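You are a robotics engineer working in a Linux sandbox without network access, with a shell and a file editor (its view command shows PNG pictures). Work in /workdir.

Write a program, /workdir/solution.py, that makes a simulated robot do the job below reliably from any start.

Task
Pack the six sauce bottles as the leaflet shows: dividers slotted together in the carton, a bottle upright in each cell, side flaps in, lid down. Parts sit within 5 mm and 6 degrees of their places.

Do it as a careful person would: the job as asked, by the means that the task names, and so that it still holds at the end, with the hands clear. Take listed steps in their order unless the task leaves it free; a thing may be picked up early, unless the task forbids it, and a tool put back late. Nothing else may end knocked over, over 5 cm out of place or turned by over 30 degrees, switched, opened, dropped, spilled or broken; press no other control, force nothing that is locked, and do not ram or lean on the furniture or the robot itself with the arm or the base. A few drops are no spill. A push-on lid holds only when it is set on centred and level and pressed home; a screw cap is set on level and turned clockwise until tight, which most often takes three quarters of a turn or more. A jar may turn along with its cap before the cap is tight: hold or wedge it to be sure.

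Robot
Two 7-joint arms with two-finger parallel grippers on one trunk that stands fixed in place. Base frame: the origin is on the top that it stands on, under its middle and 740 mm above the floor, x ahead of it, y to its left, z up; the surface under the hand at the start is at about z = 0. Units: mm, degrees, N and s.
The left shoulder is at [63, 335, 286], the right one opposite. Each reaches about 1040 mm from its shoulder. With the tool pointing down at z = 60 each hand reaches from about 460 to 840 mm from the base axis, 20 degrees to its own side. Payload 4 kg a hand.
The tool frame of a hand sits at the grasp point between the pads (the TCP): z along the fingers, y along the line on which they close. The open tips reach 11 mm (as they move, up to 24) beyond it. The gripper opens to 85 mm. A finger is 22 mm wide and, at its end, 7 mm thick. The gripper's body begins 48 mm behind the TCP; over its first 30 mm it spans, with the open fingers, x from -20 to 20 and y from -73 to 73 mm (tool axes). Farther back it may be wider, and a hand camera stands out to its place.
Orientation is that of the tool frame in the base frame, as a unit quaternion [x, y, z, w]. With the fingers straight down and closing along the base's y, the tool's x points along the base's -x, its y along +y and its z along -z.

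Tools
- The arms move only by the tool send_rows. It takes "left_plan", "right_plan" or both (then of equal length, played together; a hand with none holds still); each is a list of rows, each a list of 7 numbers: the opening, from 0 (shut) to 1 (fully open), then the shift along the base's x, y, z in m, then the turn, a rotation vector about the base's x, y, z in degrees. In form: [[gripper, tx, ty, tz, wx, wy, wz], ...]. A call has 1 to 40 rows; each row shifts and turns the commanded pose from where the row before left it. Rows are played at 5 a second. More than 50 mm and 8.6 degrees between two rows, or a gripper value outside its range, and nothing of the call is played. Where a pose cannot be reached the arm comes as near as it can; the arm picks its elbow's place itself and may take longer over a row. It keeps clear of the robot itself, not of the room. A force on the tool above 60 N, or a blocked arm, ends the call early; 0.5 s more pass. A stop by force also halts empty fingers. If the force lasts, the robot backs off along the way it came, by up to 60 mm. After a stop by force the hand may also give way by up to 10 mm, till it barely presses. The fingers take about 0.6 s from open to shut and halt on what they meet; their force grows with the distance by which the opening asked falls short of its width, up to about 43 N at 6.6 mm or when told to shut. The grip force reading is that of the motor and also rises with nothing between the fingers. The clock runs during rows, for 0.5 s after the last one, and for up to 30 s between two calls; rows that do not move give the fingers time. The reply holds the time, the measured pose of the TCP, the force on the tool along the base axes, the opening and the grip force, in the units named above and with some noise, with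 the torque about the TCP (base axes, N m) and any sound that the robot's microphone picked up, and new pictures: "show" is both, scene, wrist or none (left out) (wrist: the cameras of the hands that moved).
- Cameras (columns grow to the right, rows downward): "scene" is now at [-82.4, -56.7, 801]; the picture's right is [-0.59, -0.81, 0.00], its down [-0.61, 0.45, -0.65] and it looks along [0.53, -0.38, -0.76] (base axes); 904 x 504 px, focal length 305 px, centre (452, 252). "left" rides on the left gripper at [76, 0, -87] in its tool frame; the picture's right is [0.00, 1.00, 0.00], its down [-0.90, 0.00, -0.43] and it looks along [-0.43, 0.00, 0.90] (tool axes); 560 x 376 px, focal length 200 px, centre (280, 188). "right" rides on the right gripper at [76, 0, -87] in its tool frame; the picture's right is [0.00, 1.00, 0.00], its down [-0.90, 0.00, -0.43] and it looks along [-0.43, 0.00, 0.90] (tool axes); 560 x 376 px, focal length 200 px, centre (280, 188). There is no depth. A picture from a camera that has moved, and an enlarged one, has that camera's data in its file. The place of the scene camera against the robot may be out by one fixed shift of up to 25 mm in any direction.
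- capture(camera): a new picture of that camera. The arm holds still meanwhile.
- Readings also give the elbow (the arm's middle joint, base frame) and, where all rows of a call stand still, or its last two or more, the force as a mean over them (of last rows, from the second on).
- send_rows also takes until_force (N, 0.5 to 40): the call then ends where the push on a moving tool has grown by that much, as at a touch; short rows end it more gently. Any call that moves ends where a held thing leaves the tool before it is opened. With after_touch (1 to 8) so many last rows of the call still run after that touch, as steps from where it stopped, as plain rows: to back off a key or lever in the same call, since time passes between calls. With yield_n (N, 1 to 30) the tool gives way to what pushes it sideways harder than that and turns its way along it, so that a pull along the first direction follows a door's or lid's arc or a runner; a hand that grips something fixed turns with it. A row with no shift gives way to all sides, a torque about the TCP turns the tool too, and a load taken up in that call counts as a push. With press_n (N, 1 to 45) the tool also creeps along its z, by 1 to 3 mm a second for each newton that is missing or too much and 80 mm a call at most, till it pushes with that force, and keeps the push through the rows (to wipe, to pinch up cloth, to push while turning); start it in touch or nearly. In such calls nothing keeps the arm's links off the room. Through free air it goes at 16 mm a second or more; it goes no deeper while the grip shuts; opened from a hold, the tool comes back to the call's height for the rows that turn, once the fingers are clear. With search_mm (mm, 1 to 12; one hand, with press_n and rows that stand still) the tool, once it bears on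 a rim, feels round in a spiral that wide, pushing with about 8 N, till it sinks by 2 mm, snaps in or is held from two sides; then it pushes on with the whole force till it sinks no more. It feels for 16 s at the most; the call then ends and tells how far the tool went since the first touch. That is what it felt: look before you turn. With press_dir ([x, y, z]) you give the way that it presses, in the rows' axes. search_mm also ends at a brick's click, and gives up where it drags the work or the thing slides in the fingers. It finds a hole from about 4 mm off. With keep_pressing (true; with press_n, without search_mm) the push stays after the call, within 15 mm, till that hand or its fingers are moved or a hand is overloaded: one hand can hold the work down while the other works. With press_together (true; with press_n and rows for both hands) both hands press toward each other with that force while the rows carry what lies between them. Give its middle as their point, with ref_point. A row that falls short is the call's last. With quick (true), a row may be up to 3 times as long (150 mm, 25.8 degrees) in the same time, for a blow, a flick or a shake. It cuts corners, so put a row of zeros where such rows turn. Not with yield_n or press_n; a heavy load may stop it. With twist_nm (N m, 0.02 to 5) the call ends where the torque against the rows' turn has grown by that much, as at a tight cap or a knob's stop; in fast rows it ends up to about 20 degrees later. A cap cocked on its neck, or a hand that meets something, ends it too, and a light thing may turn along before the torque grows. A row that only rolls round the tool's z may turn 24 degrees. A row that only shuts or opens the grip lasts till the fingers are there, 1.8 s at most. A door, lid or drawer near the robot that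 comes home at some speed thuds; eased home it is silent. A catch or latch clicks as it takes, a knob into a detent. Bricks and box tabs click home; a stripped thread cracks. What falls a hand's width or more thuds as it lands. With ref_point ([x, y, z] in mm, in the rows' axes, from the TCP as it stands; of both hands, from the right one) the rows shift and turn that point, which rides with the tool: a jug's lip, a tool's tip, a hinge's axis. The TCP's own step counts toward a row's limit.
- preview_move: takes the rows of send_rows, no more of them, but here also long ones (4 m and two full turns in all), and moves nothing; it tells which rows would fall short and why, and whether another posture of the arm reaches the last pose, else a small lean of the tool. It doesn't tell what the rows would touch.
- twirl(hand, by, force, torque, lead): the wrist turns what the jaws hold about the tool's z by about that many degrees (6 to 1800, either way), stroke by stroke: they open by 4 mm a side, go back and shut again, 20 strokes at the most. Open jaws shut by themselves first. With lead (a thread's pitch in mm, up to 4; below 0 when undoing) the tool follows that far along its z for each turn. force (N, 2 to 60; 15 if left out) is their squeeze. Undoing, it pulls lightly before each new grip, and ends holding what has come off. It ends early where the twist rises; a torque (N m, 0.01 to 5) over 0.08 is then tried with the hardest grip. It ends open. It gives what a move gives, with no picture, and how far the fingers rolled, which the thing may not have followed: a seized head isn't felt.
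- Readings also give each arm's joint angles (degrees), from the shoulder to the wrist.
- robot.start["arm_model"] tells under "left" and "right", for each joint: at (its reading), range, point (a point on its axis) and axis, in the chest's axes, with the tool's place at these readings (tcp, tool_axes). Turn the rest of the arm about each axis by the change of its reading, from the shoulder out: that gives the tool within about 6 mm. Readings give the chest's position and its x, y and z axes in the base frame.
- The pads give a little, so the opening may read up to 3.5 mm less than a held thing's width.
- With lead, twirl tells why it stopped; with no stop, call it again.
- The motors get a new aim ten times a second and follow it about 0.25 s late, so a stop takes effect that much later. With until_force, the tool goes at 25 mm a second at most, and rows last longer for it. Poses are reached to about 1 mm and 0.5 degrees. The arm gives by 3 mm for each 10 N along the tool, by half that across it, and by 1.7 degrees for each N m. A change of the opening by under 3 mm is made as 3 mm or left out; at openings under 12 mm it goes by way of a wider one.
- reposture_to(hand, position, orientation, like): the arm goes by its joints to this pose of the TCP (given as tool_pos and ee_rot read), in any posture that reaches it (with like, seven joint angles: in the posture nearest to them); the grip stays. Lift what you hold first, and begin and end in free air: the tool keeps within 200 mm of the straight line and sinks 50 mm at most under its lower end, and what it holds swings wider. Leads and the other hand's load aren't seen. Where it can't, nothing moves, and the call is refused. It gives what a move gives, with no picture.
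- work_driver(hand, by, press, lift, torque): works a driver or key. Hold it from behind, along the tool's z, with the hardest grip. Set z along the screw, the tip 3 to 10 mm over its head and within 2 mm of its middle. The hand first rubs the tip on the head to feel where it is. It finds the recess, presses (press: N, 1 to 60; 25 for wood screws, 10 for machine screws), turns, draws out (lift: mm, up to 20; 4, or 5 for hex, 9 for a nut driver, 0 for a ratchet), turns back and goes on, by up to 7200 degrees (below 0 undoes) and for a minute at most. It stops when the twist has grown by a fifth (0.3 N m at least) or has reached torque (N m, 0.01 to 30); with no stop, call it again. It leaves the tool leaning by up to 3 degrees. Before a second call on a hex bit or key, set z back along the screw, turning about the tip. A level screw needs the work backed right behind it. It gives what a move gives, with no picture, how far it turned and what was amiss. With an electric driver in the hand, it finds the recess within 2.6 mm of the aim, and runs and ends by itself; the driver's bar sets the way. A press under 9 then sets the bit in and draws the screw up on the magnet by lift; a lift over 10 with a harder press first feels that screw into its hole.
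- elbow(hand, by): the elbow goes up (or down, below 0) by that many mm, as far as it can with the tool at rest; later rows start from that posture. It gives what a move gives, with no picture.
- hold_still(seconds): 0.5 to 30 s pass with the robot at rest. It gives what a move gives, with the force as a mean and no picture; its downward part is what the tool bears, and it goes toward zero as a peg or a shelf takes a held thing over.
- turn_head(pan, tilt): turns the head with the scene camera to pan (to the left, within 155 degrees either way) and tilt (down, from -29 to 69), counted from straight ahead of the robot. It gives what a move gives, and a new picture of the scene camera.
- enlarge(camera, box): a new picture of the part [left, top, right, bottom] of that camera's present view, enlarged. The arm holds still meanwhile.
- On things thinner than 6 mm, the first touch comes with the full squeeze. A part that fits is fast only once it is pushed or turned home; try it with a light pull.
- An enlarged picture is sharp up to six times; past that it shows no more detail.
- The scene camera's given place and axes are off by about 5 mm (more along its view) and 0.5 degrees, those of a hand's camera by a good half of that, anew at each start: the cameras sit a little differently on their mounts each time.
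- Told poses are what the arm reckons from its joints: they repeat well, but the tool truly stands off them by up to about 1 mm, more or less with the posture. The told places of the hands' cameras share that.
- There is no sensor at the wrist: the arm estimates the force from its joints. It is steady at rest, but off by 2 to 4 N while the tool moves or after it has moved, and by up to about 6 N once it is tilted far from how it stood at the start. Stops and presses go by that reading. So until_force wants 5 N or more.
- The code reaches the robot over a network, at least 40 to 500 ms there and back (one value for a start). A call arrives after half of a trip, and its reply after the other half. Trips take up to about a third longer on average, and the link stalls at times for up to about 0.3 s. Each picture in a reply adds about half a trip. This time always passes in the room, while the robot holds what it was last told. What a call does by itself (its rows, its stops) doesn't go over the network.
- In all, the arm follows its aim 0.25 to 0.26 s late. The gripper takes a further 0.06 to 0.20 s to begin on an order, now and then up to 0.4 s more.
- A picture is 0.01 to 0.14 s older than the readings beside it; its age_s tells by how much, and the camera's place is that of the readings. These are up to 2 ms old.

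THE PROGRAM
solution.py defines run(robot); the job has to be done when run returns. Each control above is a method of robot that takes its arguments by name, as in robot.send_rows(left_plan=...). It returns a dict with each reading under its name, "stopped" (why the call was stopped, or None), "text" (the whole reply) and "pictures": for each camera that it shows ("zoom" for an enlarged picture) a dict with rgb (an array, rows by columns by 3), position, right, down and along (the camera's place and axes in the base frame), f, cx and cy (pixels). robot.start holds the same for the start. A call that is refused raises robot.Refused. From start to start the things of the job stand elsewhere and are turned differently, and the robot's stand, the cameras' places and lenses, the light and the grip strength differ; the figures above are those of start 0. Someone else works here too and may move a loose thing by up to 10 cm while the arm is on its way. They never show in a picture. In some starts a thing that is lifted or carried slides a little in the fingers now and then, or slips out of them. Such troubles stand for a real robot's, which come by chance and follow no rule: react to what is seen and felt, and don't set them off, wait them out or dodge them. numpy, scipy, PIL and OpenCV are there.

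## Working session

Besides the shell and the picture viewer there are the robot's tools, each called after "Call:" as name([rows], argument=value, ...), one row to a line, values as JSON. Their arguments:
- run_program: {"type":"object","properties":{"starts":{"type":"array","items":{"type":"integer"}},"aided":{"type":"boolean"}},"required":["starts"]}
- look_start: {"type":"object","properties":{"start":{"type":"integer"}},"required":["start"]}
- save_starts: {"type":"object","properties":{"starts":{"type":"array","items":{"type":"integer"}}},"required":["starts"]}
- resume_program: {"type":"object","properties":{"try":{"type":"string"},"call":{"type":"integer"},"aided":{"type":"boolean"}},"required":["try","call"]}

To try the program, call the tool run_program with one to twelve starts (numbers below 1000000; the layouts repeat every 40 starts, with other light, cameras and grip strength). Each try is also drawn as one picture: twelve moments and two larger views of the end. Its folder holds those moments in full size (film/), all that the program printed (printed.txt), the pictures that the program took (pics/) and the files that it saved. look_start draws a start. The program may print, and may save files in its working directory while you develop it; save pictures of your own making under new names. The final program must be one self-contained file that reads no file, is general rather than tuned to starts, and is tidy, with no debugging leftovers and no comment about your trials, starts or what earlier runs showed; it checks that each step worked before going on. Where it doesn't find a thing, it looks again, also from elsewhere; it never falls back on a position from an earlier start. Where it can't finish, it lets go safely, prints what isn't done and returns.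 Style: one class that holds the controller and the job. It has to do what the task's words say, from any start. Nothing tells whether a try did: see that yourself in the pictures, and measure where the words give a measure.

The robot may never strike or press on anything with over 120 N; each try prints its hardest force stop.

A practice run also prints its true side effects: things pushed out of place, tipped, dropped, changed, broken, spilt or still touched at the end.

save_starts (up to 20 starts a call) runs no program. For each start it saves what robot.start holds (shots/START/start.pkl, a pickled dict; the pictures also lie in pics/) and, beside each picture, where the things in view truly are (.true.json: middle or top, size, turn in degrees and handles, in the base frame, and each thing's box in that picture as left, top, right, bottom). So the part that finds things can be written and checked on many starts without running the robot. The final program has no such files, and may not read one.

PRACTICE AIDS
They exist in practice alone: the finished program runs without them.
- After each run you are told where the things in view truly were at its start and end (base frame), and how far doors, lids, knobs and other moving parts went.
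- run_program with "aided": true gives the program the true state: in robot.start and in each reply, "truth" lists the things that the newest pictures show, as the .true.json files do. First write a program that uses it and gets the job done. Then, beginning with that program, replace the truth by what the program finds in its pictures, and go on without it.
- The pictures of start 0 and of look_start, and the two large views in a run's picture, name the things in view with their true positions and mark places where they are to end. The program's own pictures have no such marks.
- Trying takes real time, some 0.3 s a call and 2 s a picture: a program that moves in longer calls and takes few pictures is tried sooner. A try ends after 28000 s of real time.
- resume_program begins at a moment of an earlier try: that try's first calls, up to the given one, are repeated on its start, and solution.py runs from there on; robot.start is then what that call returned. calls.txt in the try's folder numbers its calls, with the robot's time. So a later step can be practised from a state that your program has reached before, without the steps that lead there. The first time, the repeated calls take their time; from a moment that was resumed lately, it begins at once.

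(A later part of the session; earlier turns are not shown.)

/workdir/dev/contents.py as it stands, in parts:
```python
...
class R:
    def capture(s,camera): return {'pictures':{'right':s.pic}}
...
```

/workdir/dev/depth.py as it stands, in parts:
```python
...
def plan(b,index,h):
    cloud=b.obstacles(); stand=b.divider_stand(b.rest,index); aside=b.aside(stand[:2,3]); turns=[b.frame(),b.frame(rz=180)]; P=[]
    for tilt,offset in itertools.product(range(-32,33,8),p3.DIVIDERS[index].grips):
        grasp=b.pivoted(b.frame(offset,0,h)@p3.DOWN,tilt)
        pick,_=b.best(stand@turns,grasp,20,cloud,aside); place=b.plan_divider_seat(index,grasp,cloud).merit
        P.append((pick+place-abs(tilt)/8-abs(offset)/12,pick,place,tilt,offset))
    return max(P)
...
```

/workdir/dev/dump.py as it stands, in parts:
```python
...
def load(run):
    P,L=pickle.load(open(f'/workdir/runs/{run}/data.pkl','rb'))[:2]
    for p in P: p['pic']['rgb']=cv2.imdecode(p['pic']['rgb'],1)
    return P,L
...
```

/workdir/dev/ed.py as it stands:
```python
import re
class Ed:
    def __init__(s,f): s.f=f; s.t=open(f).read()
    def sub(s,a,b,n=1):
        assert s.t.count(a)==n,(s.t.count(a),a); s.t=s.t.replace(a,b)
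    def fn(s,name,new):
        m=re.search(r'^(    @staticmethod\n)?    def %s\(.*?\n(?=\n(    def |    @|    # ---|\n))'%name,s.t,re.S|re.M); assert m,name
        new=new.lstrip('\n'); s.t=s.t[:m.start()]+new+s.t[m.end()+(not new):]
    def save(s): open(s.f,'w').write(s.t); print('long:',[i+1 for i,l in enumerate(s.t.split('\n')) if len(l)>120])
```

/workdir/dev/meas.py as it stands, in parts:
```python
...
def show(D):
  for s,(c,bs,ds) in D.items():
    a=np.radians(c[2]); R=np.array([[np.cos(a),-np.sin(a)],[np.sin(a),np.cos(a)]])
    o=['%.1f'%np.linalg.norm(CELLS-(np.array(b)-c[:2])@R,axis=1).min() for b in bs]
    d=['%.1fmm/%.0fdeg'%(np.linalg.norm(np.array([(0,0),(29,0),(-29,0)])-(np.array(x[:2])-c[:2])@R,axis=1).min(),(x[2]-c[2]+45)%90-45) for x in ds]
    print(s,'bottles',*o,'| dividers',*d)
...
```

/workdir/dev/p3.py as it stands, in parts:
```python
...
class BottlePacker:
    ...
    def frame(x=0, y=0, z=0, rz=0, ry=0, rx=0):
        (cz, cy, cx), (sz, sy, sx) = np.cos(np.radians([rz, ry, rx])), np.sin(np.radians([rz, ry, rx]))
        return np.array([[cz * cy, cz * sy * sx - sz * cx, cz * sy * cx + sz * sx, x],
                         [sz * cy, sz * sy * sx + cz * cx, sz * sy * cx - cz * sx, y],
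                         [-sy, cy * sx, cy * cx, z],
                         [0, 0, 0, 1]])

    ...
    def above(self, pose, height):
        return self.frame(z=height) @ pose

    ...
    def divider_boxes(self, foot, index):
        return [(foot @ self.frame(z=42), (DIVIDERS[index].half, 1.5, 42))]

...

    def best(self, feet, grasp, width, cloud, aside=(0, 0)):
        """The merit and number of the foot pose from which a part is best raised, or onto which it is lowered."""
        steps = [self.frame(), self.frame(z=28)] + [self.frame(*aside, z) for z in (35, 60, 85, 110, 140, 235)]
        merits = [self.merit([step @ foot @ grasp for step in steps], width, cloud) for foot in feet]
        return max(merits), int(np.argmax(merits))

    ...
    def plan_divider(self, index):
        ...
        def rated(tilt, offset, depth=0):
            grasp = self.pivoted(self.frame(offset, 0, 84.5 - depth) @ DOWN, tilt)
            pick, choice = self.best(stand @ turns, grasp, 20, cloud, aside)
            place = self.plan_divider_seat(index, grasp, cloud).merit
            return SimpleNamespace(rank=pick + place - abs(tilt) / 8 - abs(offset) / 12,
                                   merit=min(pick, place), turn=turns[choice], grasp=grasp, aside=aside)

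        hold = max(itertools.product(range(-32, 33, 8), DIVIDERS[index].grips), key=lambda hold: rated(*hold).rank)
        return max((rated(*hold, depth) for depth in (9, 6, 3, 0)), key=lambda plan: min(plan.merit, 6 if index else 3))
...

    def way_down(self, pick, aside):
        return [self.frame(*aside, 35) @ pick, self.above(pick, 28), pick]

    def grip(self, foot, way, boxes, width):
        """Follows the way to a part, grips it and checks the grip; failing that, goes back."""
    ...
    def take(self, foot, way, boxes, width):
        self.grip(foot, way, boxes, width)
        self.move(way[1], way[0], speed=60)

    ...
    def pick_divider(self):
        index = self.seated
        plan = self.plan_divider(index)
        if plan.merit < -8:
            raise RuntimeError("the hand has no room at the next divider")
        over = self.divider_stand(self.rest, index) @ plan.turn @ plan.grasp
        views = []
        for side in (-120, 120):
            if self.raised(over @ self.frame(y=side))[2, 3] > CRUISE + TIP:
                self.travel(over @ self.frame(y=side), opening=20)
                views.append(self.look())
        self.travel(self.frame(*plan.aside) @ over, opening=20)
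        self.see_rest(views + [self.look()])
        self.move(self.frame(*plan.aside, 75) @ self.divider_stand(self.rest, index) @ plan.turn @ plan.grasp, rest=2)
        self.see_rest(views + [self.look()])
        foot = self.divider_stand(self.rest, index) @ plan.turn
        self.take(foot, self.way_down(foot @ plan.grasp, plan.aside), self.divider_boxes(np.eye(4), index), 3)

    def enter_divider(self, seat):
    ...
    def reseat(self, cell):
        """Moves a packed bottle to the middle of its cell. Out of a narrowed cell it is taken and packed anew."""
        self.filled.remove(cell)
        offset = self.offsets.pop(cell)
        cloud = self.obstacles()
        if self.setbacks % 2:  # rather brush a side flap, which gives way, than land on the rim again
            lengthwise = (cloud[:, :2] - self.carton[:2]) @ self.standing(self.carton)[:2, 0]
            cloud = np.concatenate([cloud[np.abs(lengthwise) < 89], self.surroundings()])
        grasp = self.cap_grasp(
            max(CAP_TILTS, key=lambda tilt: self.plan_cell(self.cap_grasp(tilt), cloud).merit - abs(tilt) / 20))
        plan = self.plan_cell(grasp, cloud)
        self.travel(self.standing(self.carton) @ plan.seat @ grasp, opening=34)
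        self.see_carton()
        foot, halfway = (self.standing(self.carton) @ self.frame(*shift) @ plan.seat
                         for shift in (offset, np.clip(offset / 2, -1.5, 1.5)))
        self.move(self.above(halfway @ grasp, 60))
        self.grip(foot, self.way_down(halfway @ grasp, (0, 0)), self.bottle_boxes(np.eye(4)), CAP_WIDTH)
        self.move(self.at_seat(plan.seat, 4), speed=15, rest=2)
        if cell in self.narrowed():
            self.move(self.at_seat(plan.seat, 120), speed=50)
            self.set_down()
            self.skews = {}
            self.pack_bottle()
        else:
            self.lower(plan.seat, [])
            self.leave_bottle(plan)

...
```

View /workdir/dev/contents_058.png

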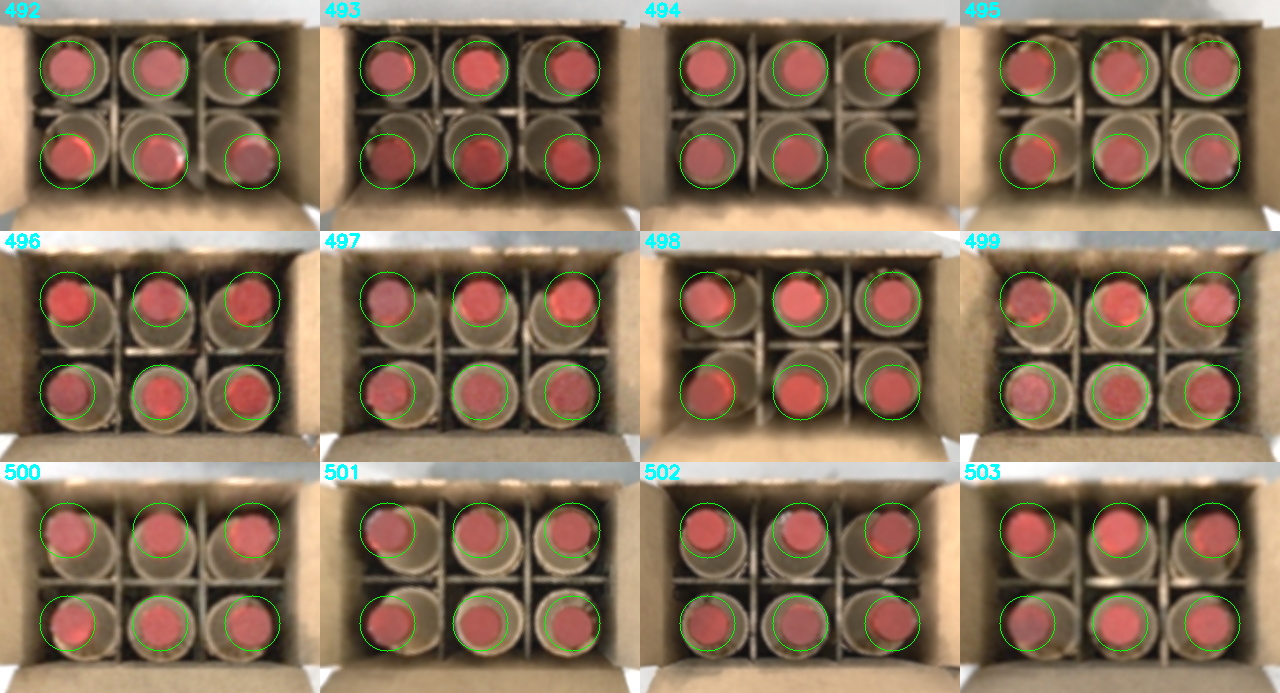

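```bash
cd /workdir/dev; python3 -c "
import meas
meas.show({
492:((266,-556,88),[(294,-614),(237,-612),(239,-497)],[]),
493:((394,-530,84),[(416,-589),(422,-534),(370,-470)],[]),
494:((427,-390,154),[(387,-338),(438,-363),(362,-391),(470,-440),(493,-388)],[(428,-390,154),(454,-403,-115),(402,-377,-116)]),
495:((454,-325,54),[(512,-296)],[(454,-326,-126),(438,-349,145),(471,-302,144)]),
496:((424,-540,-111),[(377,-582),(397,-529),(432,-603),(418,-475),(472,-496)],[]),
497:((233,-383,-89),[(203,-326),(263,-439),(205,-441),(261,-324),(262,-383),(204,-384)],[]),
498:((288,-131,72),[(315,-140),(297,-196)],[]),
499:((216,-196,-73),[(190,-204),(172,-149),(260,-242),(207,-259)],[(216,-195,-73),(207,-168,-162)]),
500:((230,-347,-95),[(260,-350),(255,-406)],[]),
501:((305,-608,-63),[(306,-544),(358,-646)],[]),
502:((431,-482,-149),[(415,-458),(496,-478),(394,-536),(367,-487),(446,-508)],[]),
503:((344,-509,-105),[(387,-461),(358,-570)],[])})
"; head -5 ../runs/058_start494/calls.txt; cat mont.py; for r in 057_start480 057_start489 058_start492 058_start496 058_start498; do echo $r; grep -n -i -E "left the|slip|thud|lost|stopped" ../runs/$r/calls.txt | head -5; done
```

```text
492 bottles 1.4 2.2 0.0 | dividers
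493 bottles 1.9 1.3 1.4 | dividers
494 bottles 0.8 2.0 0.4 3.9 1.8 | dividers 1.0mm/0deg 1.0mm/1deg 1.1mm/0deg
495 bottles 1.0 | dividers 1.0mm/0deg 1.2mm/1deg 0.5mm/0deg
496 bottles 2.0 0.6 2.3 0.5 0.3 | dividers
497 bottles 0.5 1.5 0.5 0.5 0.5 0.5 | dividers
498 bottles 0.6 1.1 | dividers
499 bottles 1.8 0.7 1.2 2.0 | dividers 1.0mm/0deg 0.6mm/1deg
500 bottles 1.2 1.8 | dividers
501 bottles 1.7 1.0 | dividers
502 bottles 1.4 1.1 2.3 0.7 1.1 | dividers
503 bottles 0.5 2.7 | dividers
1 2.7 s send_rows
2 10.4 s reposture_to
3 23.2 s reposture_to
4 24.6 s send_rows
5 25.0 s capture
import sys,glob,cv2,numpy as np
tiles=[]
for a in sys.argv[1:]:
    run,idx=a.split(':')
    fs=sorted(glob.glob(f'/workdir/runs/{run}/pics/*_right.png'),key=lambda f:int(f.split('/')[-1].split('_')[0]))
    for i in map(int,idx.split(',')):
        im=cv2.imread(fs[i])[40:340,120:440]; im=(255*(im/np.percentile(im,99.5)).clip(0,1)**.7).astype(np.uint8); cv2.putText(im,f'{run[-3:]} {i}',(4,16),0,.6,(255,255,0),2); tiles.append(im)
while len(tiles)%4: tiles.append(tiles[0]*0)
cv2.imwrite('/workdir/dev/o.png',np.vstack([np.hstack(tiles[i:i+4]) for i in range(0,len(tiles),4)]))
057_start480
057_start489
058_start492
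058_start496
058_start498
```

View /workdir/runs/058_start494/film.png

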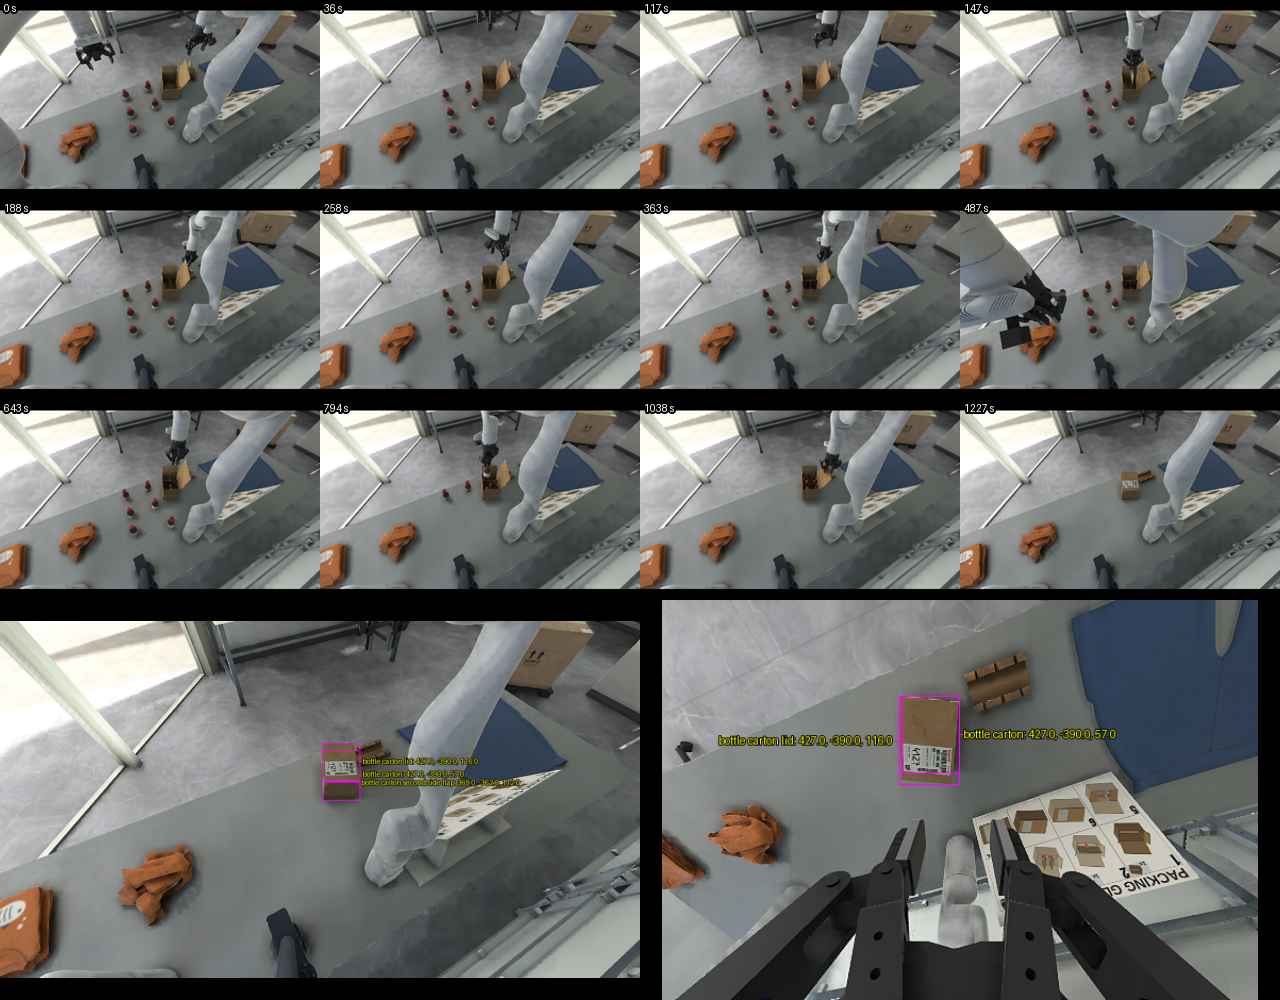

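```bash
cd /workdir/dev; cat > surv.py <<'E'
import sys,glob,json,numpy as np
for run in sys.argv[1:]:
    fs=sorted(glob.glob(f'/workdir/runs/{run}/pics/*_right.json'),key=lambda f:int(f.split('/')[-1].split('_')[0]))
    z=[json.load(open(f))['position'][2] for f in fs]
    caps=[l.split() for l in open(f'/workdir/runs/{run}/calls.txt') if 'capture' in l]
    print(run,len(fs),len(caps),[(i,caps[i-(len(fs)-len(caps))-1][:2]) for i in range(1,len(z)) if z[i]>570 and z[i-1]<570])
E
python3 surv.py 057_start480 057_start489 058_start492 058_start494 058_start496 058_start497 058_start498
```

```text
057_start480 105 104 [(1, ['472', '1055.6']), (37, ['130', '293.3'])]
057_start489 94 93 [(1, ['423', '962.4']), (52, ['190', '413.8'])]
058_start492 109 108 [(1, ['472', '1025.3']), (37, ['130', '280.9']), (77, ['277', '568.7'])]
058_start494 118 117 [(1, ['506', '1219.9']), (21, ['68', '183.2']), (41, ['140', '355.1']), (54, ['183', '471.9'])]
058_start496 118 117 [(1, ['503', '1167.4']), (25, ['89', '232.0']), (61, ['222', '518.7']), (76, ['269', '633.7'])]
058_start497 93 92 [(1, ['421', '993.2']), (53, ['198', '460.3'])]
058_start498 94 93 [(1, ['423', '898.1']), (57, ['210', '412.9'])]
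```

```bash
cd /workdir/dev; sed -n 52,70p ../runs/058_start494/calls.txt; echo; sed -n 124,142p ../runs/058_start494/calls.txt; echo;  sed -n 168,184p ../runs/058_start494/calls.txt; echo; sed -n 74,90p ../runs/058_start496/calls.txt; cat diag.py; cat mkres.py; cat aid3.py
```

```text
52 152.6 s send_rows
53 153.0 s capture
54 154.3 s send_rows
55 159.6 s send_rows
56 164.4 s send_rows
57 166.8 s send_rows
58 169.7 s reposture_to
59 171.1 s send_rows
60 171.4 s capture
61 174.5 s reposture_to
62 176.1 s send_rows
63 176.4 s capture
64 178.8 s reposture_to
65 180.2 s send_rows
66 180.6 s capture
67 182.9 s send_rows
68 183.2 s capture
69 185.6 s send_rows
70 187.0 s send_rows

124 326.1 s capture
125 327.4 s send_rows
126 331.0 s send_rows
127 333.4 s send_rows
128 335.6 s send_rows
129 338.0 s send_rows
130 343.0 s reposture_to
131 344.4 s send_rows
132 344.6 s capture
133 347.2 s reposture_to
134 348.6 s send_rows
135 348.9 s capture
136 350.8 s reposture_to
137 352.1 s send_rows
138 352.5 s capture
139 354.8 s send_rows
140 355.1 s capture
141 358.0 s send_rows
142 359.4 s send_rows

168 422.9 s send_rows
169 423.2 s capture
170 430.1 s reposture_to
171 431.5 s send_rows
172 431.8 s capture
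173 458.4 s reposture_to
174 459.8 s send_rows
175 460.1 s capture
176 462.7 s reposture_to
177 464.1 s send_rows
178 464.4 s capture
179 466.9 s reposture_to
180 469.0 s send_rows
181 469.3 s capture
182 471.6 s send_rows
183 471.9 s capture
184 474.8 s send_rows

74 203.2 s send_rows
75 206.2 s send_rows
76 206.2 s capture
77 207.1 s send_rows
78 210.4 s send_rows
79 212.9 s send_rows
80 214.4 s send_rows
81 216.6 s send_rows
82 225.6 s reposture_to
83 226.7 s send_rows
84 226.8 s capture
85 228.8 s reposture_to
86 230.0 s send_rows
87 230.0 s capture
88 232.0 s send_rows
89 232.0 s capture
90 234.2 s send_rows
import numpy as np, pickle
from scipy.spatial.transform import Rotation
np.set_printoptions(precision=1,suppress=True,linewidth=200)
def show(r,T):
    c=[t for t in T if t['name']=='bottle carton'][0]
    R=Rotation.from_euler('z',c['yaw'],degrees=True).as_matrix(); o=np.array([*c['centre'][:2],0])
    print('carton',c['centre'],c['yaw'],c.get('tilt'))
    for t in T:
        if 'divider' in t['name'] and 'rest' not in t['name']: print(t['name'],(t['centre']-o)@R,'yaw %.1f'%((t['yaw']-c['yaw']+45)%90-45),t['tilt'],t['foot_top_z'])
    Q=R.T@Rotation.from_quat(r['right_ee_rot']).as_matrix()
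    print('tool',(r['right_tool_pos']-o)@R,'x',Q[:,0]*100,'z',Q[:,2]*100,'F',np.array(r['right_wrist_force'])@R,'M',100*np.array(r['right_moment'])@R,r['right_width'],r['right_gripper_force'])
def run(robot):
    r=robot.capture(camera='right'); show(robot.start,r['truth'])
import sys,pickle,base64
run,call=sys.argv[1],int(sys.argv[2])
P,L=pickle.load(open(f'/workdir/runs/{run}/data.pkl','rb'))
st=[p for p in P if p['call']>call][0]['state']
st.setdefault('stands',max((p['state']['bottles'] for p in P[:14]),key=len)); st['setbacks']=0
model=pickle.load(open('/workdir/shots/0/start.pkl','rb'))['arm_model']
src=open('/workdir/dev/p3.py').read()+open('/workdir/dev/aid3.py').read().replace("    a=Logged(robot)\n","    robot.start.setdefault('arm_model',%r)\n    a=Logged(robot)\n"%model)
src+="\ndef RESUME(a):\n    import base64; a.__dict__.update(pickle.loads(base64.b64decode(%r)))\n    %s\n"%(base64.b64encode(pickle.dumps(st)),sys.argv[3] if len(sys.argv)>3 else 'a.survey()')
open('/workdir/solution.py','w').write(src); print(st['seated'],st['filled'],bool(st['load']))


import pickle, time, traceback
np.set_printoptions(precision=1,suppress=True,linewidth=200)
class Spy:
    def __init__(s,robot,o): s.r=robot; s.o=o; s.start=robot.start; s.Refused=robot.Refused; s.n=0
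    def __getattr__(s,name):
        def call(**k):
            try: r=getattr(s.r,name)(**k)
            except s.Refused as e: s.n+=1; s.o.log.append((name,k,{})); s.o.note('!! REFUSED',name,str(e)[:150],k.get('position'),np.round(k.get('like',0))); raise
            s.n+=1; s.o.seen(name,k,r); return r
        return call
class Logged(BottlePacker):
    """Runs the unaided controller; the truth, where given, is only written to the log."""
    def __init__(s,robot):
        s.T={}; s.log=[]; s.pics=[]; s.t0=time.time(); s.lines=[]; s.states={}
        BottlePacker.__init__(s,Spy(robot,s)); s.seen('start',{},robot.start)
    def seen(s,name,k,r):
        new={}
        for t in r.get('truth',[]): new.setdefault(t['name'],[]).append(t)
        s.T.update(new)
        s.log.append((name,k,{a:b for a,b in r.items() if a not in('pictures','arm_model')}))
        if name=='capture':
            p=dict(list(r['pictures'].values())[0]); p['rgb']=cv2.imencode('.png',p['rgb'])[1]
            s.pics.append(dict(kind='/'.join(f.name for f in traceback.extract_stack()[-5:-3]),pic=p,T=dict(s.T),call=s.robot.n,state=s.state(),reading={a:b for a,b in s.reading.items() if a.startswith('right')}))
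        if r.get('stopped') and 'until_force' not in k or r.get('heard') or 'out of reach' in r.get('text',''):
            s.note('!!',name,(r.get('stopped') or '')[:70],r.get('heard'),'REACH' if 'out of reach' in r['text'] else '',r.get('right_tool_pos'),r.get('right_joint angles'))
    def state(s):
        d={k:getattr(s,k) for k in 'opening mount carton rest bottles fallen stands seated filled setbacks offsets skews worked'.split()}
        d['load']=s.load and SimpleNamespace(**{k:v for k,v in vars(s.load).items() if k!='gripped'})
        return pickle.loads(pickle.dumps(d))
    def note(s,*a): s.lines.append(' '.join(map(str,(s.robot.n,'p%d'%(len(s.pics)-1),s.reading['t'],*a))))
    def cerr(s):
        try:
            t=s.T['bottle carton'][0]; e=s.carton-[*t['centre'][:2],t['yaw']]+[0] if 0 else s.carton-[*t['centre'][:2],t['yaw'],*[s.T['bottle carton '+k][0]['now'] for k in('lid','first side flap','second side flap')]]
            e[2]=(e[2]+90)%180-90; return e
        except KeyError: return np.zeros(6)
    def part(s):
        p=s.tool()[:3,3]-[0,0,50]; c=[t for k in('long divider','short divider','sauce bottle') for t in s.T.get(k,[])]
        return min(c,key=lambda t:np.linalg.norm(t['centre']-p)) if c else None
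    def herr(s):
        t=s.part()
        if not t or not s.load: return ''
        f=s.tool()@np.linalg.inv(s.load.grasp); return 'inhand',s.apply(np.linalg.inv(f),t['centre'])-[0,0,52 if s.load.width>9 else 42],'tilt',t['tilt']
    def search(s,*a):
        t=time.process_time(); r=super().search(*a); s.note('search',r[0],'%.2f'%r[1],'cpu %.0f'%(time.process_time()-t)); return r
    def survey(s):
        try: super().survey()
        finally: s.note('SURVEY cerr',s.cerr()[:3],'bottles',np.round(s.bottles).astype(int).tolist(),len(s.filled),'FALLEN' if s.fallen else '',[(f[:3,3].round().tolist(),f[:3,2].round(2).tolist()) for f in s.fallen])
    def confirm(s,q,*a): s.q=q; (q<a[0]+.05) and s.note('low support',a[1],'%.2f'%q); super().confirm(q,*a)
    def see_carton(s):
        old=s.carton; v=super().see_carton(); e=s.cerr()
        if np.abs(e[:3]).max()>1.6 or np.abs(e[3:]).max()>12 or np.abs(old-s.carton)[:3].max()>3: s.note('see_carton change',s.carton-old,'err',e,'%.2f'%s.q)
        return v
    def see_shove(s,seat): r=super().see_shove(seat); s.note('shove',np.array(r),'z %.0f q %.2f'%(s.tool()[2,3],s.q),'err',s.cerr()); return r
    def see_hinges(s,v): super().see_hinges(v); len(s.filled)==6 and s.note('hinges',s.carton,'err',s.cerr())
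    def grip(s,foot,way,b,w):
        s.note('TAKE',foot[:2,3],'w',w,'room %.0f'%s.room(way,w+18,s.obstacles()),'tilt %.0f'%s.tilt(np.linalg.inv(foot)@way[2])); super().grip(foot,way,b,w)
    def see_slip(s,v):
        g=s.load.grasp; r=super().see_slip(v)
        if g is not s.load.grasp: s.note('SLIP seen %.0f'%(s.tilt(s.load.grasp)-s.tilt(g)),'%.0f'%(s.load.grasp-g)[2,3],*s.herr())
        return r
    def plan_rescue(s,f):
        t=time.process_time(); p=super().plan_rescue(f); c=s.apply(f,[0,0,52])
        s.note('RESCUE',c,f[:3,2]*10,'like %.2f'%s.q,'err',min([t['centre']-c for t in s.T.get('sauce bottle',[])],key=np.linalg.norm,default=''),'merit %.1f rank %.1f'%(p.merit,p.rank),'toolz',p.way[0][:3,2]*10,'cpu %.0f'%(time.process_time()-t)); return p
    def release(s,o):
        if s.load and s.load.width>9 and o!=34: s.note('set down',s.tool()[:3,3],s.tool()[:3,2]*10,*s.herr())
        super().release(o)
    def hover(s,plan): v=super().hover(plan); s.note('hover %.1f'%plan.merit,*s.herr()); return v
    def feel(s,*a,**k):
        h=super().feel(*a,**k)
        if h>3: s.note('feel %.1f'%h,(s.tool()-a[-1])[:2,3]@a[-1][:2,:2],*s.herr())
        return h
    def see_contents(s):
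        super().see_contents(); c=s.T.get('bottle carton'); o=[]
        for cell in s.filled:
            tr=min([np.subtract(t['centre'],c[0]['centre'])[:2]@s.standing(s.carton)[:2,:2]-cell for t in s.T['sauce bottle']],key=np.linalg.norm) if c else 0
            o.append('%.1f(%.1f)'%(np.linalg.norm(s.offsets[cell]),np.linalg.norm(tr)))
        s.note('OFFSETS',*o,list(s.skews.values()),sorted((t['yaw']-c[0]['yaw']+45)%90-45 for t in s.T['short divider']) if c else '')
    def straighten(s,i): r=super().straighten(i); s.note('STRAIGHTEN',i,s.skews[i],r); return r
    def put_back(s): s.note('PUT BACK'); super().put_back()
    def roomier_shift(s): t=time.process_time(); r=super().roomier_shift(); r.any() and s.note('shift',r,'cpu %.0f'%(time.process_time()-t)); return r
    def achieve(s,done,step,*a):
        def logged(*a):
            try: step(*a)
            except RuntimeError as e: s.note('TROUBLE',e); raise
        return super().achieve(done,logged,*a)
def run(robot):
    a=Logged(robot)
    if 'RESUME' in globals(): RESUME(a)
    try: a.run()
    finally: a.note('END rt %.0f cpu %.0f'%(time.time()-a.t0,time.process_time())); pickle.dump((a.pics,a.log),open('data.pkl','wb')); open('log.txt','w').write('\n'.join(a.lines)+'\n')
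```

```bash
cd /workdir/dev; cat > surv.py <<'E'
import sys,glob,json,numpy as np
def seq(run):
    fs=sorted(glob.glob(f'/workdir/runs/{run}/pics/*_right.json'),key=lambda f:int(f.split('/')[-1].split('_')[0]))[1:]
    P=[json.load(open(f))['position'] for f in fs]
    L=[l.split() for l in open(f'/workdir/runs/{run}/calls.txt')]
    caps=[l for l in L if l[3]=='capture']
    return P,L,caps
if __name__=='__main__':
  for run in sys.argv[1:]:
    P,L,caps=seq(run)
    first=np.array(P[0])
    for i,p in enumerate(P):
        if i and np.linalg.norm(p-first)<5:
            n=int(caps[i][0]); print(run,'survey at pic',i+1,'call',n,'prev cam',np.round(P[i-1]),' '.join('%s:%s%.1f'%(L[k][0],L[k][3][:3],float(L[k][1])-float(L[k-1][1])) for k in range(int(caps[i-1][0])-1,n)))
E
python3 surv.py 057_start480 057_start489 058_start492 058_start494 058_start496 058_start497 058_start498
```

```text
057_start480 survey at pic 37 call 138 prev cam [ 178. -526.  199.] 130:cap0.1 131:sen1.3 132:sen1.8 133:sen1.8 134:sen1.4 135:sen1.6 136:rep6.9 137:sen1.3 138:cap0.0
057_start489 survey at pic 52 call 198 prev cam [347. -70. 246.] 190:cap0.1 191:sen1.4 192:sen1.8 193:sen1.9 194:sen1.4 195:sen1.8 196:rep5.2 197:sen1.2 198:cap0.1
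058_start492 survey at pic 37 call 138 prev cam [  77. -115.  199.] 130:cap0.1 131:sen1.3 132:sen1.8 133:sen1.8 134:sen1.4 135:sen1.8 136:rep5.7 137:sen1.2 138:cap0.1
058_start492 survey at pic 77 call 286 prev cam [ 485. -321.  199.] 277:cap0.1 278:sen1.2 279:sen1.8 280:sen1.9 281:sen1.4 282:sen0.8 283:sen1.8 284:rep4.1 285:sen1.2 286:cap0.1
058_start494 survey at pic 21 call 76 prev cam [ 586. -629.  246.] 68:cap0.3 69:sen2.4 70:sen1.4 71:sen1.5 72:sen1.4 73:sen2.2 74:rep5.9 75:sen1.9 76:cap0.3
058_start494 survey at pic 41 call 148 prev cam [ 637. -602.  246.] 140:cap0.3 141:sen2.9 142:sen1.4 143:sen1.4 144:sen2.0 145:sen2.2 146:rep6.1 147:sen1.3 148:cap0.4
058_start494 survey at pic 54 call 191 prev cam [ 646. -570.  246.] 183:cap0.3 184:sen2.9 185:sen1.4 186:sen1.4 187:sen2.0 188:sen2.2 189:rep5.6 190:sen1.4 191:cap0.3
058_start496 survey at pic 25 call 97 prev cam [ 417. -748.  246.] 89:cap0.0 90:sen2.2 91:sen1.1 92:sen1.1 93:sen1.4 94:sen1.9 95:rep12.1 96:sen1.1 97:cap0.1
058_start496 survey at pic 61 call 230 prev cam [ 464. -190.  246.] 222:cap0.1 223:sen1.2 224:sen1.7 225:sen1.8 226:sen1.3 227:sen1.8 228:rep5.5 229:sen1.1 230:cap0.1
058_start496 survey at pic 76 call 277 prev cam [ 462. -190.  247.] 269:cap0.0 270:sen1.2 271:sen1.8 272:sen1.7 273:sen1.3 274:sen1.7 275:rep5.6 276:sen1.1 277:cap0.0
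058_start497 survey at pic 53 call 201 prev cam [ 209. -454.  471.] 198:cap0.2 199:sen8.5 200:sen1.3 201:cap0.1
058_start498 survey at pic 57 call 219 prev cam [154. 137. 199.] 210:cap0.0 211:sen1.2 212:sen1.8 213:sen1.6 214:sen1.3 215:sen1.5 216:sen1.3 217:rep10.7 218:sen1.2 219:cap0.1
```

```bash
cd /workdir/dev; cat > diag2.py <<'E'
import numpy as np, pickle
from scipy.spatial.transform import Rotation
np.set_printoptions(precision=1,suppress=True,linewidth=200)
def run(robot):
    s=robot.start
    print({k:v for k,v in s.items() if k.startswith('right') or k in('stopped','heard')})
    r=robot.capture(camera='right'); r2=robot.capture(camera='scene')
    T=r['truth']+r2['truth']
    Q=Rotation.from_quat(s['right_ee_rot']).as_matrix()
    seen=set()
    for t in T:
        if ('divider' in t['name'] or 'carton' in t['name']) and tuple(t['centre']) not in seen:
            seen.add(tuple(t['centre'])); print(t['name'],t['centre'],t.get('yaw'),t.get('tilt'),t.get('now'),'in tool',(np.array(t['centre'])-s['right_tool_pos'])@Q)
    pickle.dump(({k:v for k,v in s.items() if k!='pictures'},T),open('d.pkl','wb'))
E
cp diag2.py ../solution.py
```

```text
(no output)
```

Call:
resume_program(try="058_start494", call=70, aided=true)

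```text
start 494: the program ran to its end; ended at 188 s after 2 calls; force stops 0; side effects: none; picture: runs/059_start494/film.png
truly, at the start (base frame, mm): bottle carton middle [424.0, -394.0, 57.0], turned 155.0 degrees; long divider middle [479.0, -640.0, 50.0], turned 169.0 degrees; short divider middle [487.0, -596.0, 50.0], turned 169.0 degrees; short divider middle [495.0, -552.0, 50.0], turned 169.0 degrees; sauce bottle middle [235.0, -27.0, 52.0], turned -93.0 degrees; sauce bottle middle [351.0, -54.0, 52.0], turned -126.0 degrees; sauce bottle middle [502.0, -246.0, 52.0], turned 11.0 degrees; sauce bottle middle [505.0, -73.0, 52.0], turned -5.0 degrees; sauce bottle middle [172.0, -257.0, 52.0], turned 100.0 degrees; sauce bottle middle [339.0, -227.0, 52.0], turned 6.0 degrees; bottle carton lid middle [391.0, -467.0, 169.0], turned to 112.0 degrees (shut 0.0, open 170.0); bottle carton second side flap middle [336.0, -353.0, 132.0], turned to 118.0 degrees (shut 0.0, open 170.0); bottle carton first side flap middle [513.0, -435.0, 132.0], turned to 118.0 degrees (shut 0.0, open 170.0); divider rest middle [487.0, -596.0, 12.0], turned 79.0 degrees; leaflet middle [61.0, -617.0, 133.0], turned 92.0 degrees
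truly, at the end (base frame, mm): bottle carton middle [425.0, -395.0, 57.0], turned 155.0 degrees; long divider middle [424.0, -395.0, 45.0], turned 154.0 degrees; short divider middle [486.0, -596.0, 50.0], turned 169.0 degrees; short divider middle [495.0, -552.0, 50.0], turned 169.0 degrees; sauce bottle middle [235.0, -27.0, 52.0], turned -93.0 degrees; sauce bottle middle [351.0, -54.0, 52.0], turned -126.0 degrees; sauce bottle middle [502.0, -246.0, 52.0], turned 11.0 degrees; sauce bottle middle [505.0, -73.0, 52.0], turned -5.0 degrees; sauce bottle middle [172.0, -257.0, 52.0], turned 100.0 degrees; sauce bottle middle [339.0, -227.0, 52.0], turned 6.0 degrees; divider rest middle [487.0, -596.0, 12.0], turned 79.0 degrees; bottle carton first side flap middle [513.0, -437.0, 132.0], turned to 118.0 degrees (shut 0.0, open 170.0); bottle carton lid middle [390.0, -467.0, 169.0], turned to 112.0 degrees (shut 0.0, open 170.0); bottle carton second side flap middle [337.0, -353.0, 132.0], turned to 118.0 degrees (shut 0.0, open 170.0); leaflet middle [61.0, -617.0, 133.0], turned 92.0 degrees
truly, parts that move: bottle carton lid turns from 0 (shut) to 170 (open) degrees: 112 at the start, 112 to 112 on the way, 112 at the end; bottle carton second side flap turns from 0 (shut) to 170 (open) degrees: 118 at the start, 118 to 118 on the way, 118 at the end; bottle carton first side flap turns from 0 (shut) to 170 (open) degrees: 118 at the start, 118 to 118 on the way, 118 at the end
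{'stopped': "stopped in row 3 (right hand): the force on the tool changed by as much as was asked; the commanded pose now lies on the row's line, as far along as the tool got", 'right_tool_pos': [507.6, -599.4, 113.3], 'right_ee_rot': [0.996, -0.091, 0.002, -0.002], 'right_wrist_force': [0.5, -1.9, 0.7], 'right_moment': [0.17, 0.12, -0.03], 'right_width': 20.0, 'right_gripper_force': 0.1, 'right_joint angles': [-30.9, 39.7, 0.7, 86.6, -0.9, 53.6, 21.6], 'right_elbow': [287.9, -473.1, 609.1], "right joints allow a turn about the tool's z of": [240.0, -200.0]}
bottle carton [425.0, -395.0, 57.0] 155.0 0 None in tool [-118.5 -185.8   56.7]
long divider [424.0, -395.0, 45.0] 154.0 0 None in tool [-119.5 -185.6   68.7]
short divider [486.0, -596.0, 50.0] 169.0 0 None in tool [-22.1   0.8  63.2]
short divider [495.0, -552.0, 50.0] 169.0 0 None in tool [-21.2 -44.1  63.4]
divider rest [487.0, -596.0, 12.0] 79.0 0 None in tool [-21.2   0.8 101.2]
bottle carton first side flap [513.0, -437.0, 132.0] None None 118.0 in tool [ -24.1 -160.8  -18.1]
bottle carton lid [390.0, -467.0, 169.0] None None 112.0 in tool [-139.4 -109.1  -55.7]
bottle carton second side flap [337.0, -353.0, 132.0] None None 118.0 in tool [-212.4 -211.5  -18.5]
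```

Call:
resume_program(try="058_start494", call=142, aided=true)

```text
start 494: the program ran to its end; ended at 360 s after 2 calls; force stops 0; side effects: divider is still touched; picture: runs/060_start494/film.png
truly, at the start (base frame, mm): bottle carton middle [424.0, -394.0, 57.0], turned 155.0 degrees; long divider middle [479.0, -640.0, 50.0], turned 169.0 degrees; short divider middle [487.0, -596.0, 50.0], turned 169.0 degrees; short divider middle [495.0, -552.0, 50.0], turned 169.0 degrees; sauce bottle middle [235.0, -27.0, 52.0], turned -93.0 degrees; sauce bottle middle [351.0, -54.0, 52.0], turned -126.0 degrees; sauce bottle middle [502.0, -246.0, 52.0], turned 11.0 degrees; sauce bottle middle [505.0, -73.0, 52.0], turned -5.0 degrees; sauce bottle middle [172.0, -257.0, 52.0], turned 100.0 degrees; sauce bottle middle [339.0, -227.0, 52.0], turned 6.0 degrees; bottle carton lid middle [391.0, -467.0, 169.0], turned to 112.0 degrees (shut 0.0, open 170.0); bottle carton second side flap middle [336.0, -353.0, 132.0], turned to 118.0 degrees (shut 0.0, open 170.0); bottle carton first side flap middle [513.0, -435.0, 132.0], turned to 118.0 degrees (shut 0.0, open 170.0); divider rest middle [487.0, -596.0, 12.0], turned 79.0 degrees; leaflet middle [61.0, -617.0, 133.0], turned 92.0 degrees
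truly, at the end (base frame, mm): bottle carton middle [424.0, -395.0, 57.0], turned 155.0 degrees; long divider middle [424.0, -395.0, 45.0], turned 154.0 degrees; short divider middle [450.0, -407.0, 45.0], turned -116.0 degrees; short divider middle [496.0, -539.0, 50.0], turned 176.0 degrees; sauce bottle middle [235.0, -27.0, 52.0], turned -93.0 degrees; sauce bottle middle [351.0, -54.0, 52.0], turned -126.0 degrees; sauce bottle middle [502.0, -246.0, 52.0], turned 11.0 degrees; sauce bottle middle [505.0, -73.0, 52.0], turned -5.0 degrees; sauce bottle middle [172.0, -257.0, 52.0], turned 100.0 degrees; sauce bottle middle [339.0, -227.0, 52.0], turned 6.0 degrees; divider rest middle [493.0, -588.0, 12.0], turned 86.0 degrees; bottle carton first side flap middle [512.0, -437.0, 132.0], turned to 118.0 degrees (shut 0.0, open 170.0); bottle carton lid middle [390.0, -467.0, 169.0], turned to 112.1 degrees (shut 0.0, open 170.0); bottle carton second side flap middle [336.0, -353.0, 132.0], turned to 118.0 degrees (shut 0.0, open 170.0)
truly, parts that move: bottle carton lid turns from 0 (shut) to 170 (open) degrees: 112 at the start, 112 to 112.1 on the way, 112.1 at the end; bottle carton second side flap turns from 0 (shut) to 170 (open) degrees: 118 at the start, 118 to 118 on the way, 118 at the end; bottle carton first side flap turns from 0 (shut) to 170 (open) degrees: 118 at the start, 118 to 118 on the way, 118 at the end
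{'stopped': "stopped in row 3 (right hand): the force on the tool changed by as much as was asked; the commanded pose now lies on the row's line, as far along as the tool got", 'right_tool_pos': [525.3, -556.7, 110.2], 'right_ee_rot': [0.995, -0.1, 0.004, -0.001], 'right_wrist_force': [0.6, -1.8, 0.0], 'right_moment': [0.05, 0.12, -0.05], 'right_width': 20.0, 'right_gripper_force': 0.1, 'right_joint angles': [-26.3, 39.3, 0.0, 88.2, -0.3, 52.1, 14.9], 'right_elbow': [296.9, -453.1, 611.1], "right joints allow a turn about the tool's z of": [240.0, -210.0]}
bottle carton [424.0, -395.0, 57.0] 155.0 0 None in tool [-131.9 -138.2   52.6]
long divider [424.0, -395.0, 45.0] 154.0 0 None in tool [-132.  -138.1   64.6]
short divider [496.0, -539.0, 50.0] 176.0 7 None in tool [-32.7 -11.3  60. ]
divider rest [493.0, -588.0, 12.0] 86.0 0 None in tool [-26.2  37.4  97.9]
bottle carton first side flap [512.0, -437.0, 132.0] None None 118.0 in tool [ -36.7 -114.7  -21.8]
bottle carton lid [390.0, -467.0, 169.0] None None 112.1 in tool [-150.   -61.1  -59.8]
bottle carton second side flap [336.0, -353.0, 132.0] None None 118.0 in tool [-225.9 -162.   -23.1]
short divider [450.0, -407.0, 45.0] -116.0 0 None in tool [-104.1 -131.5   64.8]
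```

Call:
resume_program(try="058_start496", call=91, aided=true)

```text
start 496: the program ran to its end; ended at 235 s after 2 calls; force stops 0; side effects: none; picture: runs/061_start496/film.png
truly, at the start (base frame, mm): bottle carton middle [447.0, -572.0, 57.0], turned -110.0 degrees; long divider middle [473.0, -808.0, 50.0], turned 179.0 degrees; short divider middle [474.0, -763.0, 50.0], turned 179.0 degrees; short divider middle [474.0, -718.0, 50.0], turned 179.0 degrees; sauce bottle middle [339.0, -407.0, 52.0], turned 151.0 degrees; sauce bottle middle [388.0, -211.0, 52.0], turned -66.0 degrees; sauce bottle middle [536.0, -352.0, 52.0], turned 126.0 degrees; sauce bottle middle [297.0, -291.0, 52.0], turned 145.0 degrees; sauce bottle middle [166.0, -327.0, 52.0], turned -167.0 degrees; sauce bottle middle [431.0, -396.0, 52.0], turned 157.0 degrees; bottle carton lid middle [523.0, -599.0, 169.0], turned to 112.0 degrees (shut 0.0, open 170.0); bottle carton second side flap middle [414.0, -663.0, 132.0], turned to 118.0 degrees (shut 0.0, open 170.0); bottle carton first side flap middle [480.0, -480.0, 132.0], turned to 118.0 degrees (shut 0.0, open 170.0); orange t-shirt middle [340.0, 86.0, 28.0], its own corners (two of the hem, then the upper outer ends) [[403.0, 68.0, 2.0], [374.0, 155.0, 2.0], [344.0, 182.0, 1.0], [384.0, 4.0, 1.0]], the middle of its top edge [240.0, 107.0, 2.0], 20% lying open; divider rest middle [474.0, -763.0, 12.0], turned 89.0 degrees; leaflet middle [94.0, -674.0, 133.0], turned 99.0 degrees
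truly, at the end (base frame, mm): bottle carton middle [431.0, -542.0, 57.0], turned -111.0 degrees; long divider middle [430.0, -542.0, 45.0], turned 69.0 degrees; short divider middle [441.0, -516.0, 45.0], turned 159.0 degrees; short divider middle [475.0, -704.0, 50.0], turned -173.0 degrees; sauce bottle middle [339.0, -407.0, 52.0], turned 151.0 degrees; sauce bottle middle [388.0, -211.0, 52.0], turned -66.0 degrees; sauce bottle middle [536.0, -352.0, 52.0], turned 126.0 degrees; sauce bottle middle [297.0, -291.0, 52.0], turned 145.0 degrees; sauce bottle middle [166.0, -327.0, 52.0], turned -167.0 degrees; sauce bottle middle [431.0, -396.0, 52.0], turned 157.0 degrees; divider rest middle [482.0, -753.0, 12.0], turned 97.0 degrees; bottle carton second side flap middle [396.0, -633.0, 132.0], turned to 118.0 degrees (shut 0.0, open 170.0); bottle carton lid middle [506.0, -570.0, 169.0], turned to 112.3 degrees (shut 0.0, open 170.0); bottle carton first side flap middle [465.0, -451.0, 132.0], turned to 118.0 degrees (shut 0.0, open 170.0); leaflet middle [94.0, -674.0, 133.0], turned 99.0 degrees
truly, parts that move: bottle carton lid turns from 0 (shut) to 170 (open) degrees: 112 at the start, 112 to 112.3 on the way, 112.3 at the end; bottle carton second side flap turns from 0 (shut) to 170 (open) degrees: 118 at the start, 118 to 118 on the way, 118 at the end; bottle carton first side flap turns from 0 (shut) to 170 (open) degrees: 118 at the start, 118 to 118 on the way, 118 at the end
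{'stopped': "stopped in row 3 (right hand): the force on the tool changed by as much as was asked; the commanded pose now lies on the row's line, as far along as the tool got", 'right_tool_pos': [505.2, -717.4, 111.6], 'right_ee_rot': [0.007, 1.0, 0.0, 0.0], 'right_wrist_force': [-1.4, 0.6, -0.7], 'right_moment': [-0.07, -0.29, 0.23], 'right_width': 19.9, 'right_gripper_force': 0.1, 'right_joint angles': [-39.7, 47.8, 2.9, 70.1, -2.4, 62.2, -138.0], 'right_elbow': [297.1, -534.0, 568.1], "right joints allow a turn about the tool's z of": [70.0, -350.0]}
bottle carton [431.0, -542.0, 57.0] -111.0 0 None in tool [ 76.6 174.3  54.6]
short divider [441.0, -516.0, 45.0] 159.0 0 None in tool [ 67.  200.5  66.6]
short divider [475.0, -704.0, 50.0] -173.0 7 None in tool [30.4 13.  61.6]
divider rest [482.0, -753.0, 12.0] 97.0 0 None in tool [ 22.7 -35.9  99.6]
bottle carton second side flap [396.0, -633.0, 132.0] None None 118.0 in tool [110.4  82.9 -20.4]
bottle carton lid [506.0, -570.0, 169.0] None None 112.3 in tool [  1.3 147.4 -57.4]
bottle carton first side flap [465.0, -451.0, 132.0] None None 118.0 in tool [ 43.9 265.8 -20.4]
long divider [430.0, -542.0, 45.0] 69.0 0 None in tool [ 77.6 174.3  66.6]
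```

```bash
cd /workdir; cp dev/p3.py solution.py
```

```text
(no output)
```

```bash
cd /workdir/dev; python3 - <<'E'
from ed import Ed
e=Ed('p3.py')
e.sub('''    def best(self, feet, grasp, width, cloud, aside=(0, 0)):
        """The merit and number of the foot pose from which a part is best raised, or onto which it is lowered."""
        steps = [self.frame(), self.frame(z=28)] + [self.frame(*aside, z) for z in (35, 60, 85, 110, 140, 235)]
''','''    def way_down(self, pick, aside=(0, 0), clear=28):
        """Poses beside, over and at a part; the finger tips pass over the part at the height clear."""
        return [self.frame(*aside, clear + 7) @ pick, self.above(pick, clear), pick]

    def best(self, feet, grasp, width, cloud, aside=(0, 0), clear=28):
        """The merit and number of the foot pose from which a part is best raised, or onto which it is lowered."""
        steps = self.way_down(self.frame(), aside, clear)[::-1]
        steps += [self.frame(*aside, z) for z in (60, 85, 110, 140, 235)]
''')
e.sub('''    def way_down(self, pick, aside):
        return [self.frame(*aside, 35) @ pick, self.above(pick, 28), pick]

''','')
e.sub('''            pick, choice = self.best(stand @ turns, grasp, 20, cloud, aside)
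''','''            clear = 28 + depth + abs(tilt) / 8
            pick, choice = self.best(stand @ turns, grasp, 20, cloud, aside, clear)
''')
e.sub('''turn=turns[choice], grasp=grasp, aside=aside)

        hold''','''turn=turns[choice], grasp=grasp, aside=aside, clear=clear)

        hold''')
e.sub('''        self.take(foot, self.way_down(foot @ plan.grasp, plan.aside), self.divider_boxes(np.eye(4), index), 3)
''','''        way = self.way_down(foot @ plan.grasp, plan.aside, plan.clear)
        self.take(foot, way, self.divider_boxes(np.eye(4), index), 3)
''')
e.sub("self.way_down(halfway @ grasp, (0, 0))","self.way_down(halfway @ grasp)")
e.save()
E
diff p3_v057.py p3.py; cat depth.py
```

```text
long: []
611c611,615
<     def best(self, feet, grasp, width, cloud, aside=(0, 0)):
---
>     def way_down(self, pick, aside=(0, 0), clear=28):
>         """Poses beside, over and at a part; the finger tips pass over the part at the height clear."""
>         return [self.frame(*aside, clear + 7) @ pick, self.above(pick, clear), pick]
> 
>     def best(self, feet, grasp, width, cloud, aside=(0, 0), clear=28):
613c617,618
<         steps = [self.frame(), self.frame(z=28)] + [self.frame(*aside, z) for z in (35, 60, 85, 110, 140, 235)]
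---
>         steps = self.way_down(self.frame(), aside, clear)[::-1]
>         steps += [self.frame(*aside, z) for z in (60, 85, 110, 140, 235)]
639c644,645
<             pick, choice = self.best(stand @ turns, grasp, 20, cloud, aside)
---
>             clear = 28 + depth + abs(tilt) / 8
>             pick, choice = self.best(stand @ turns, grasp, 20, cloud, aside, clear)
642c648
<                                    merit=min(pick, place), turn=turns[choice], grasp=grasp, aside=aside)
---
>                                    merit=min(pick, place), turn=turns[choice], grasp=grasp, aside=aside, clear=clear)
838,840d843
<     def way_down(self, pick, aside):
<         return [self.frame(*aside, 35) @ pick, self.above(pick, 28), pick]
< 
934c937,938
<         self.take(foot, self.way_down(foot @ plan.grasp, plan.aside), self.divider_boxes(np.eye(4), index), 3)
---
>         way = self.way_down(foot @ plan.grasp, plan.aside, plan.clear)
>         self.take(foot, way, self.divider_boxes(np.eye(4), index), 3)
1084c1088
<         self.grip(foot, self.way_down(halfway @ grasp, (0, 0)), self.bottle_boxes(np.eye(4)), CAP_WIDTH)
---
>         self.grip(foot, self.way_down(halfway @ grasp), self.bottle_boxes(np.eye(4)), CAP_WIDTH)
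import sys,json,glob,pickle,itertools,numpy as np,p3
from types import SimpleNamespace
def truth(n):
    T={}
    for f in glob.glob(f'/workdir/shots/{n}/pics/*.true.json'):
        d=json.load(open(f)); d=d if isinstance(d,list) else d.get('things',d)
        for t in d: T[(t['name'],tuple(t['centre']))]=t
    return list(T.values())
def make(n):
    st=pickle.load(open(f'/workdir/shots/{n}/start.pkl','rb')); b=p3.BottlePacker(SimpleNamespace(start=st)); T=truth(n)
    g=lambda k:[t for t in T if t['name']==k]
    c=g('bottle carton')[0]; b.carton[:3]=*c['centre'][:2],c['yaw']
    sh=g('short divider'); L=g('long divider')[0]; r=g('divider rest')[0]
    d=np.subtract(L['centre'],r['centre']); b.rest=np.array([*r['centre'][:2],np.degrees(np.arctan2(d[1],d[0]))-90,0])
    b.bottles=[np.array(t['centre'][:2]) for t in g('sauce bottle')]; return b
def plan(b,index,h):
    cloud=b.obstacles(); stand=b.divider_stand(b.rest,index); aside=b.aside(stand[:2,3]); turns=[b.frame(),b.frame(rz=180)]; P=[]
    for tilt,offset in itertools.product(range(-32,33,8),p3.DIVIDERS[index].grips):
        grasp=b.pivoted(b.frame(offset,0,h)@p3.DOWN,tilt)
        pick,_=b.best(stand@turns,grasp,20,cloud,aside); place=b.plan_divider_seat(index,grasp,cloud).merit
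        P.append((pick+place-abs(tilt)/8-abs(offset)/12,pick,place,tilt,offset))
    return max(P)
if __name__=='__main__':
  for n in range(int(sys.argv[1]),40,2):
    try: b=make(n)
    except IndexError: print(n,'incomplete'); continue
    o=[]
    for i in range(3):
        b.seated=i; o.append(' '.join('%4.1f/%4.1f(%3d,%3d)'%plan(b,i,h)[1:] for h in (84.5,79.5,75.5)))
    print(n,' | '.join(o),flush=True)
```

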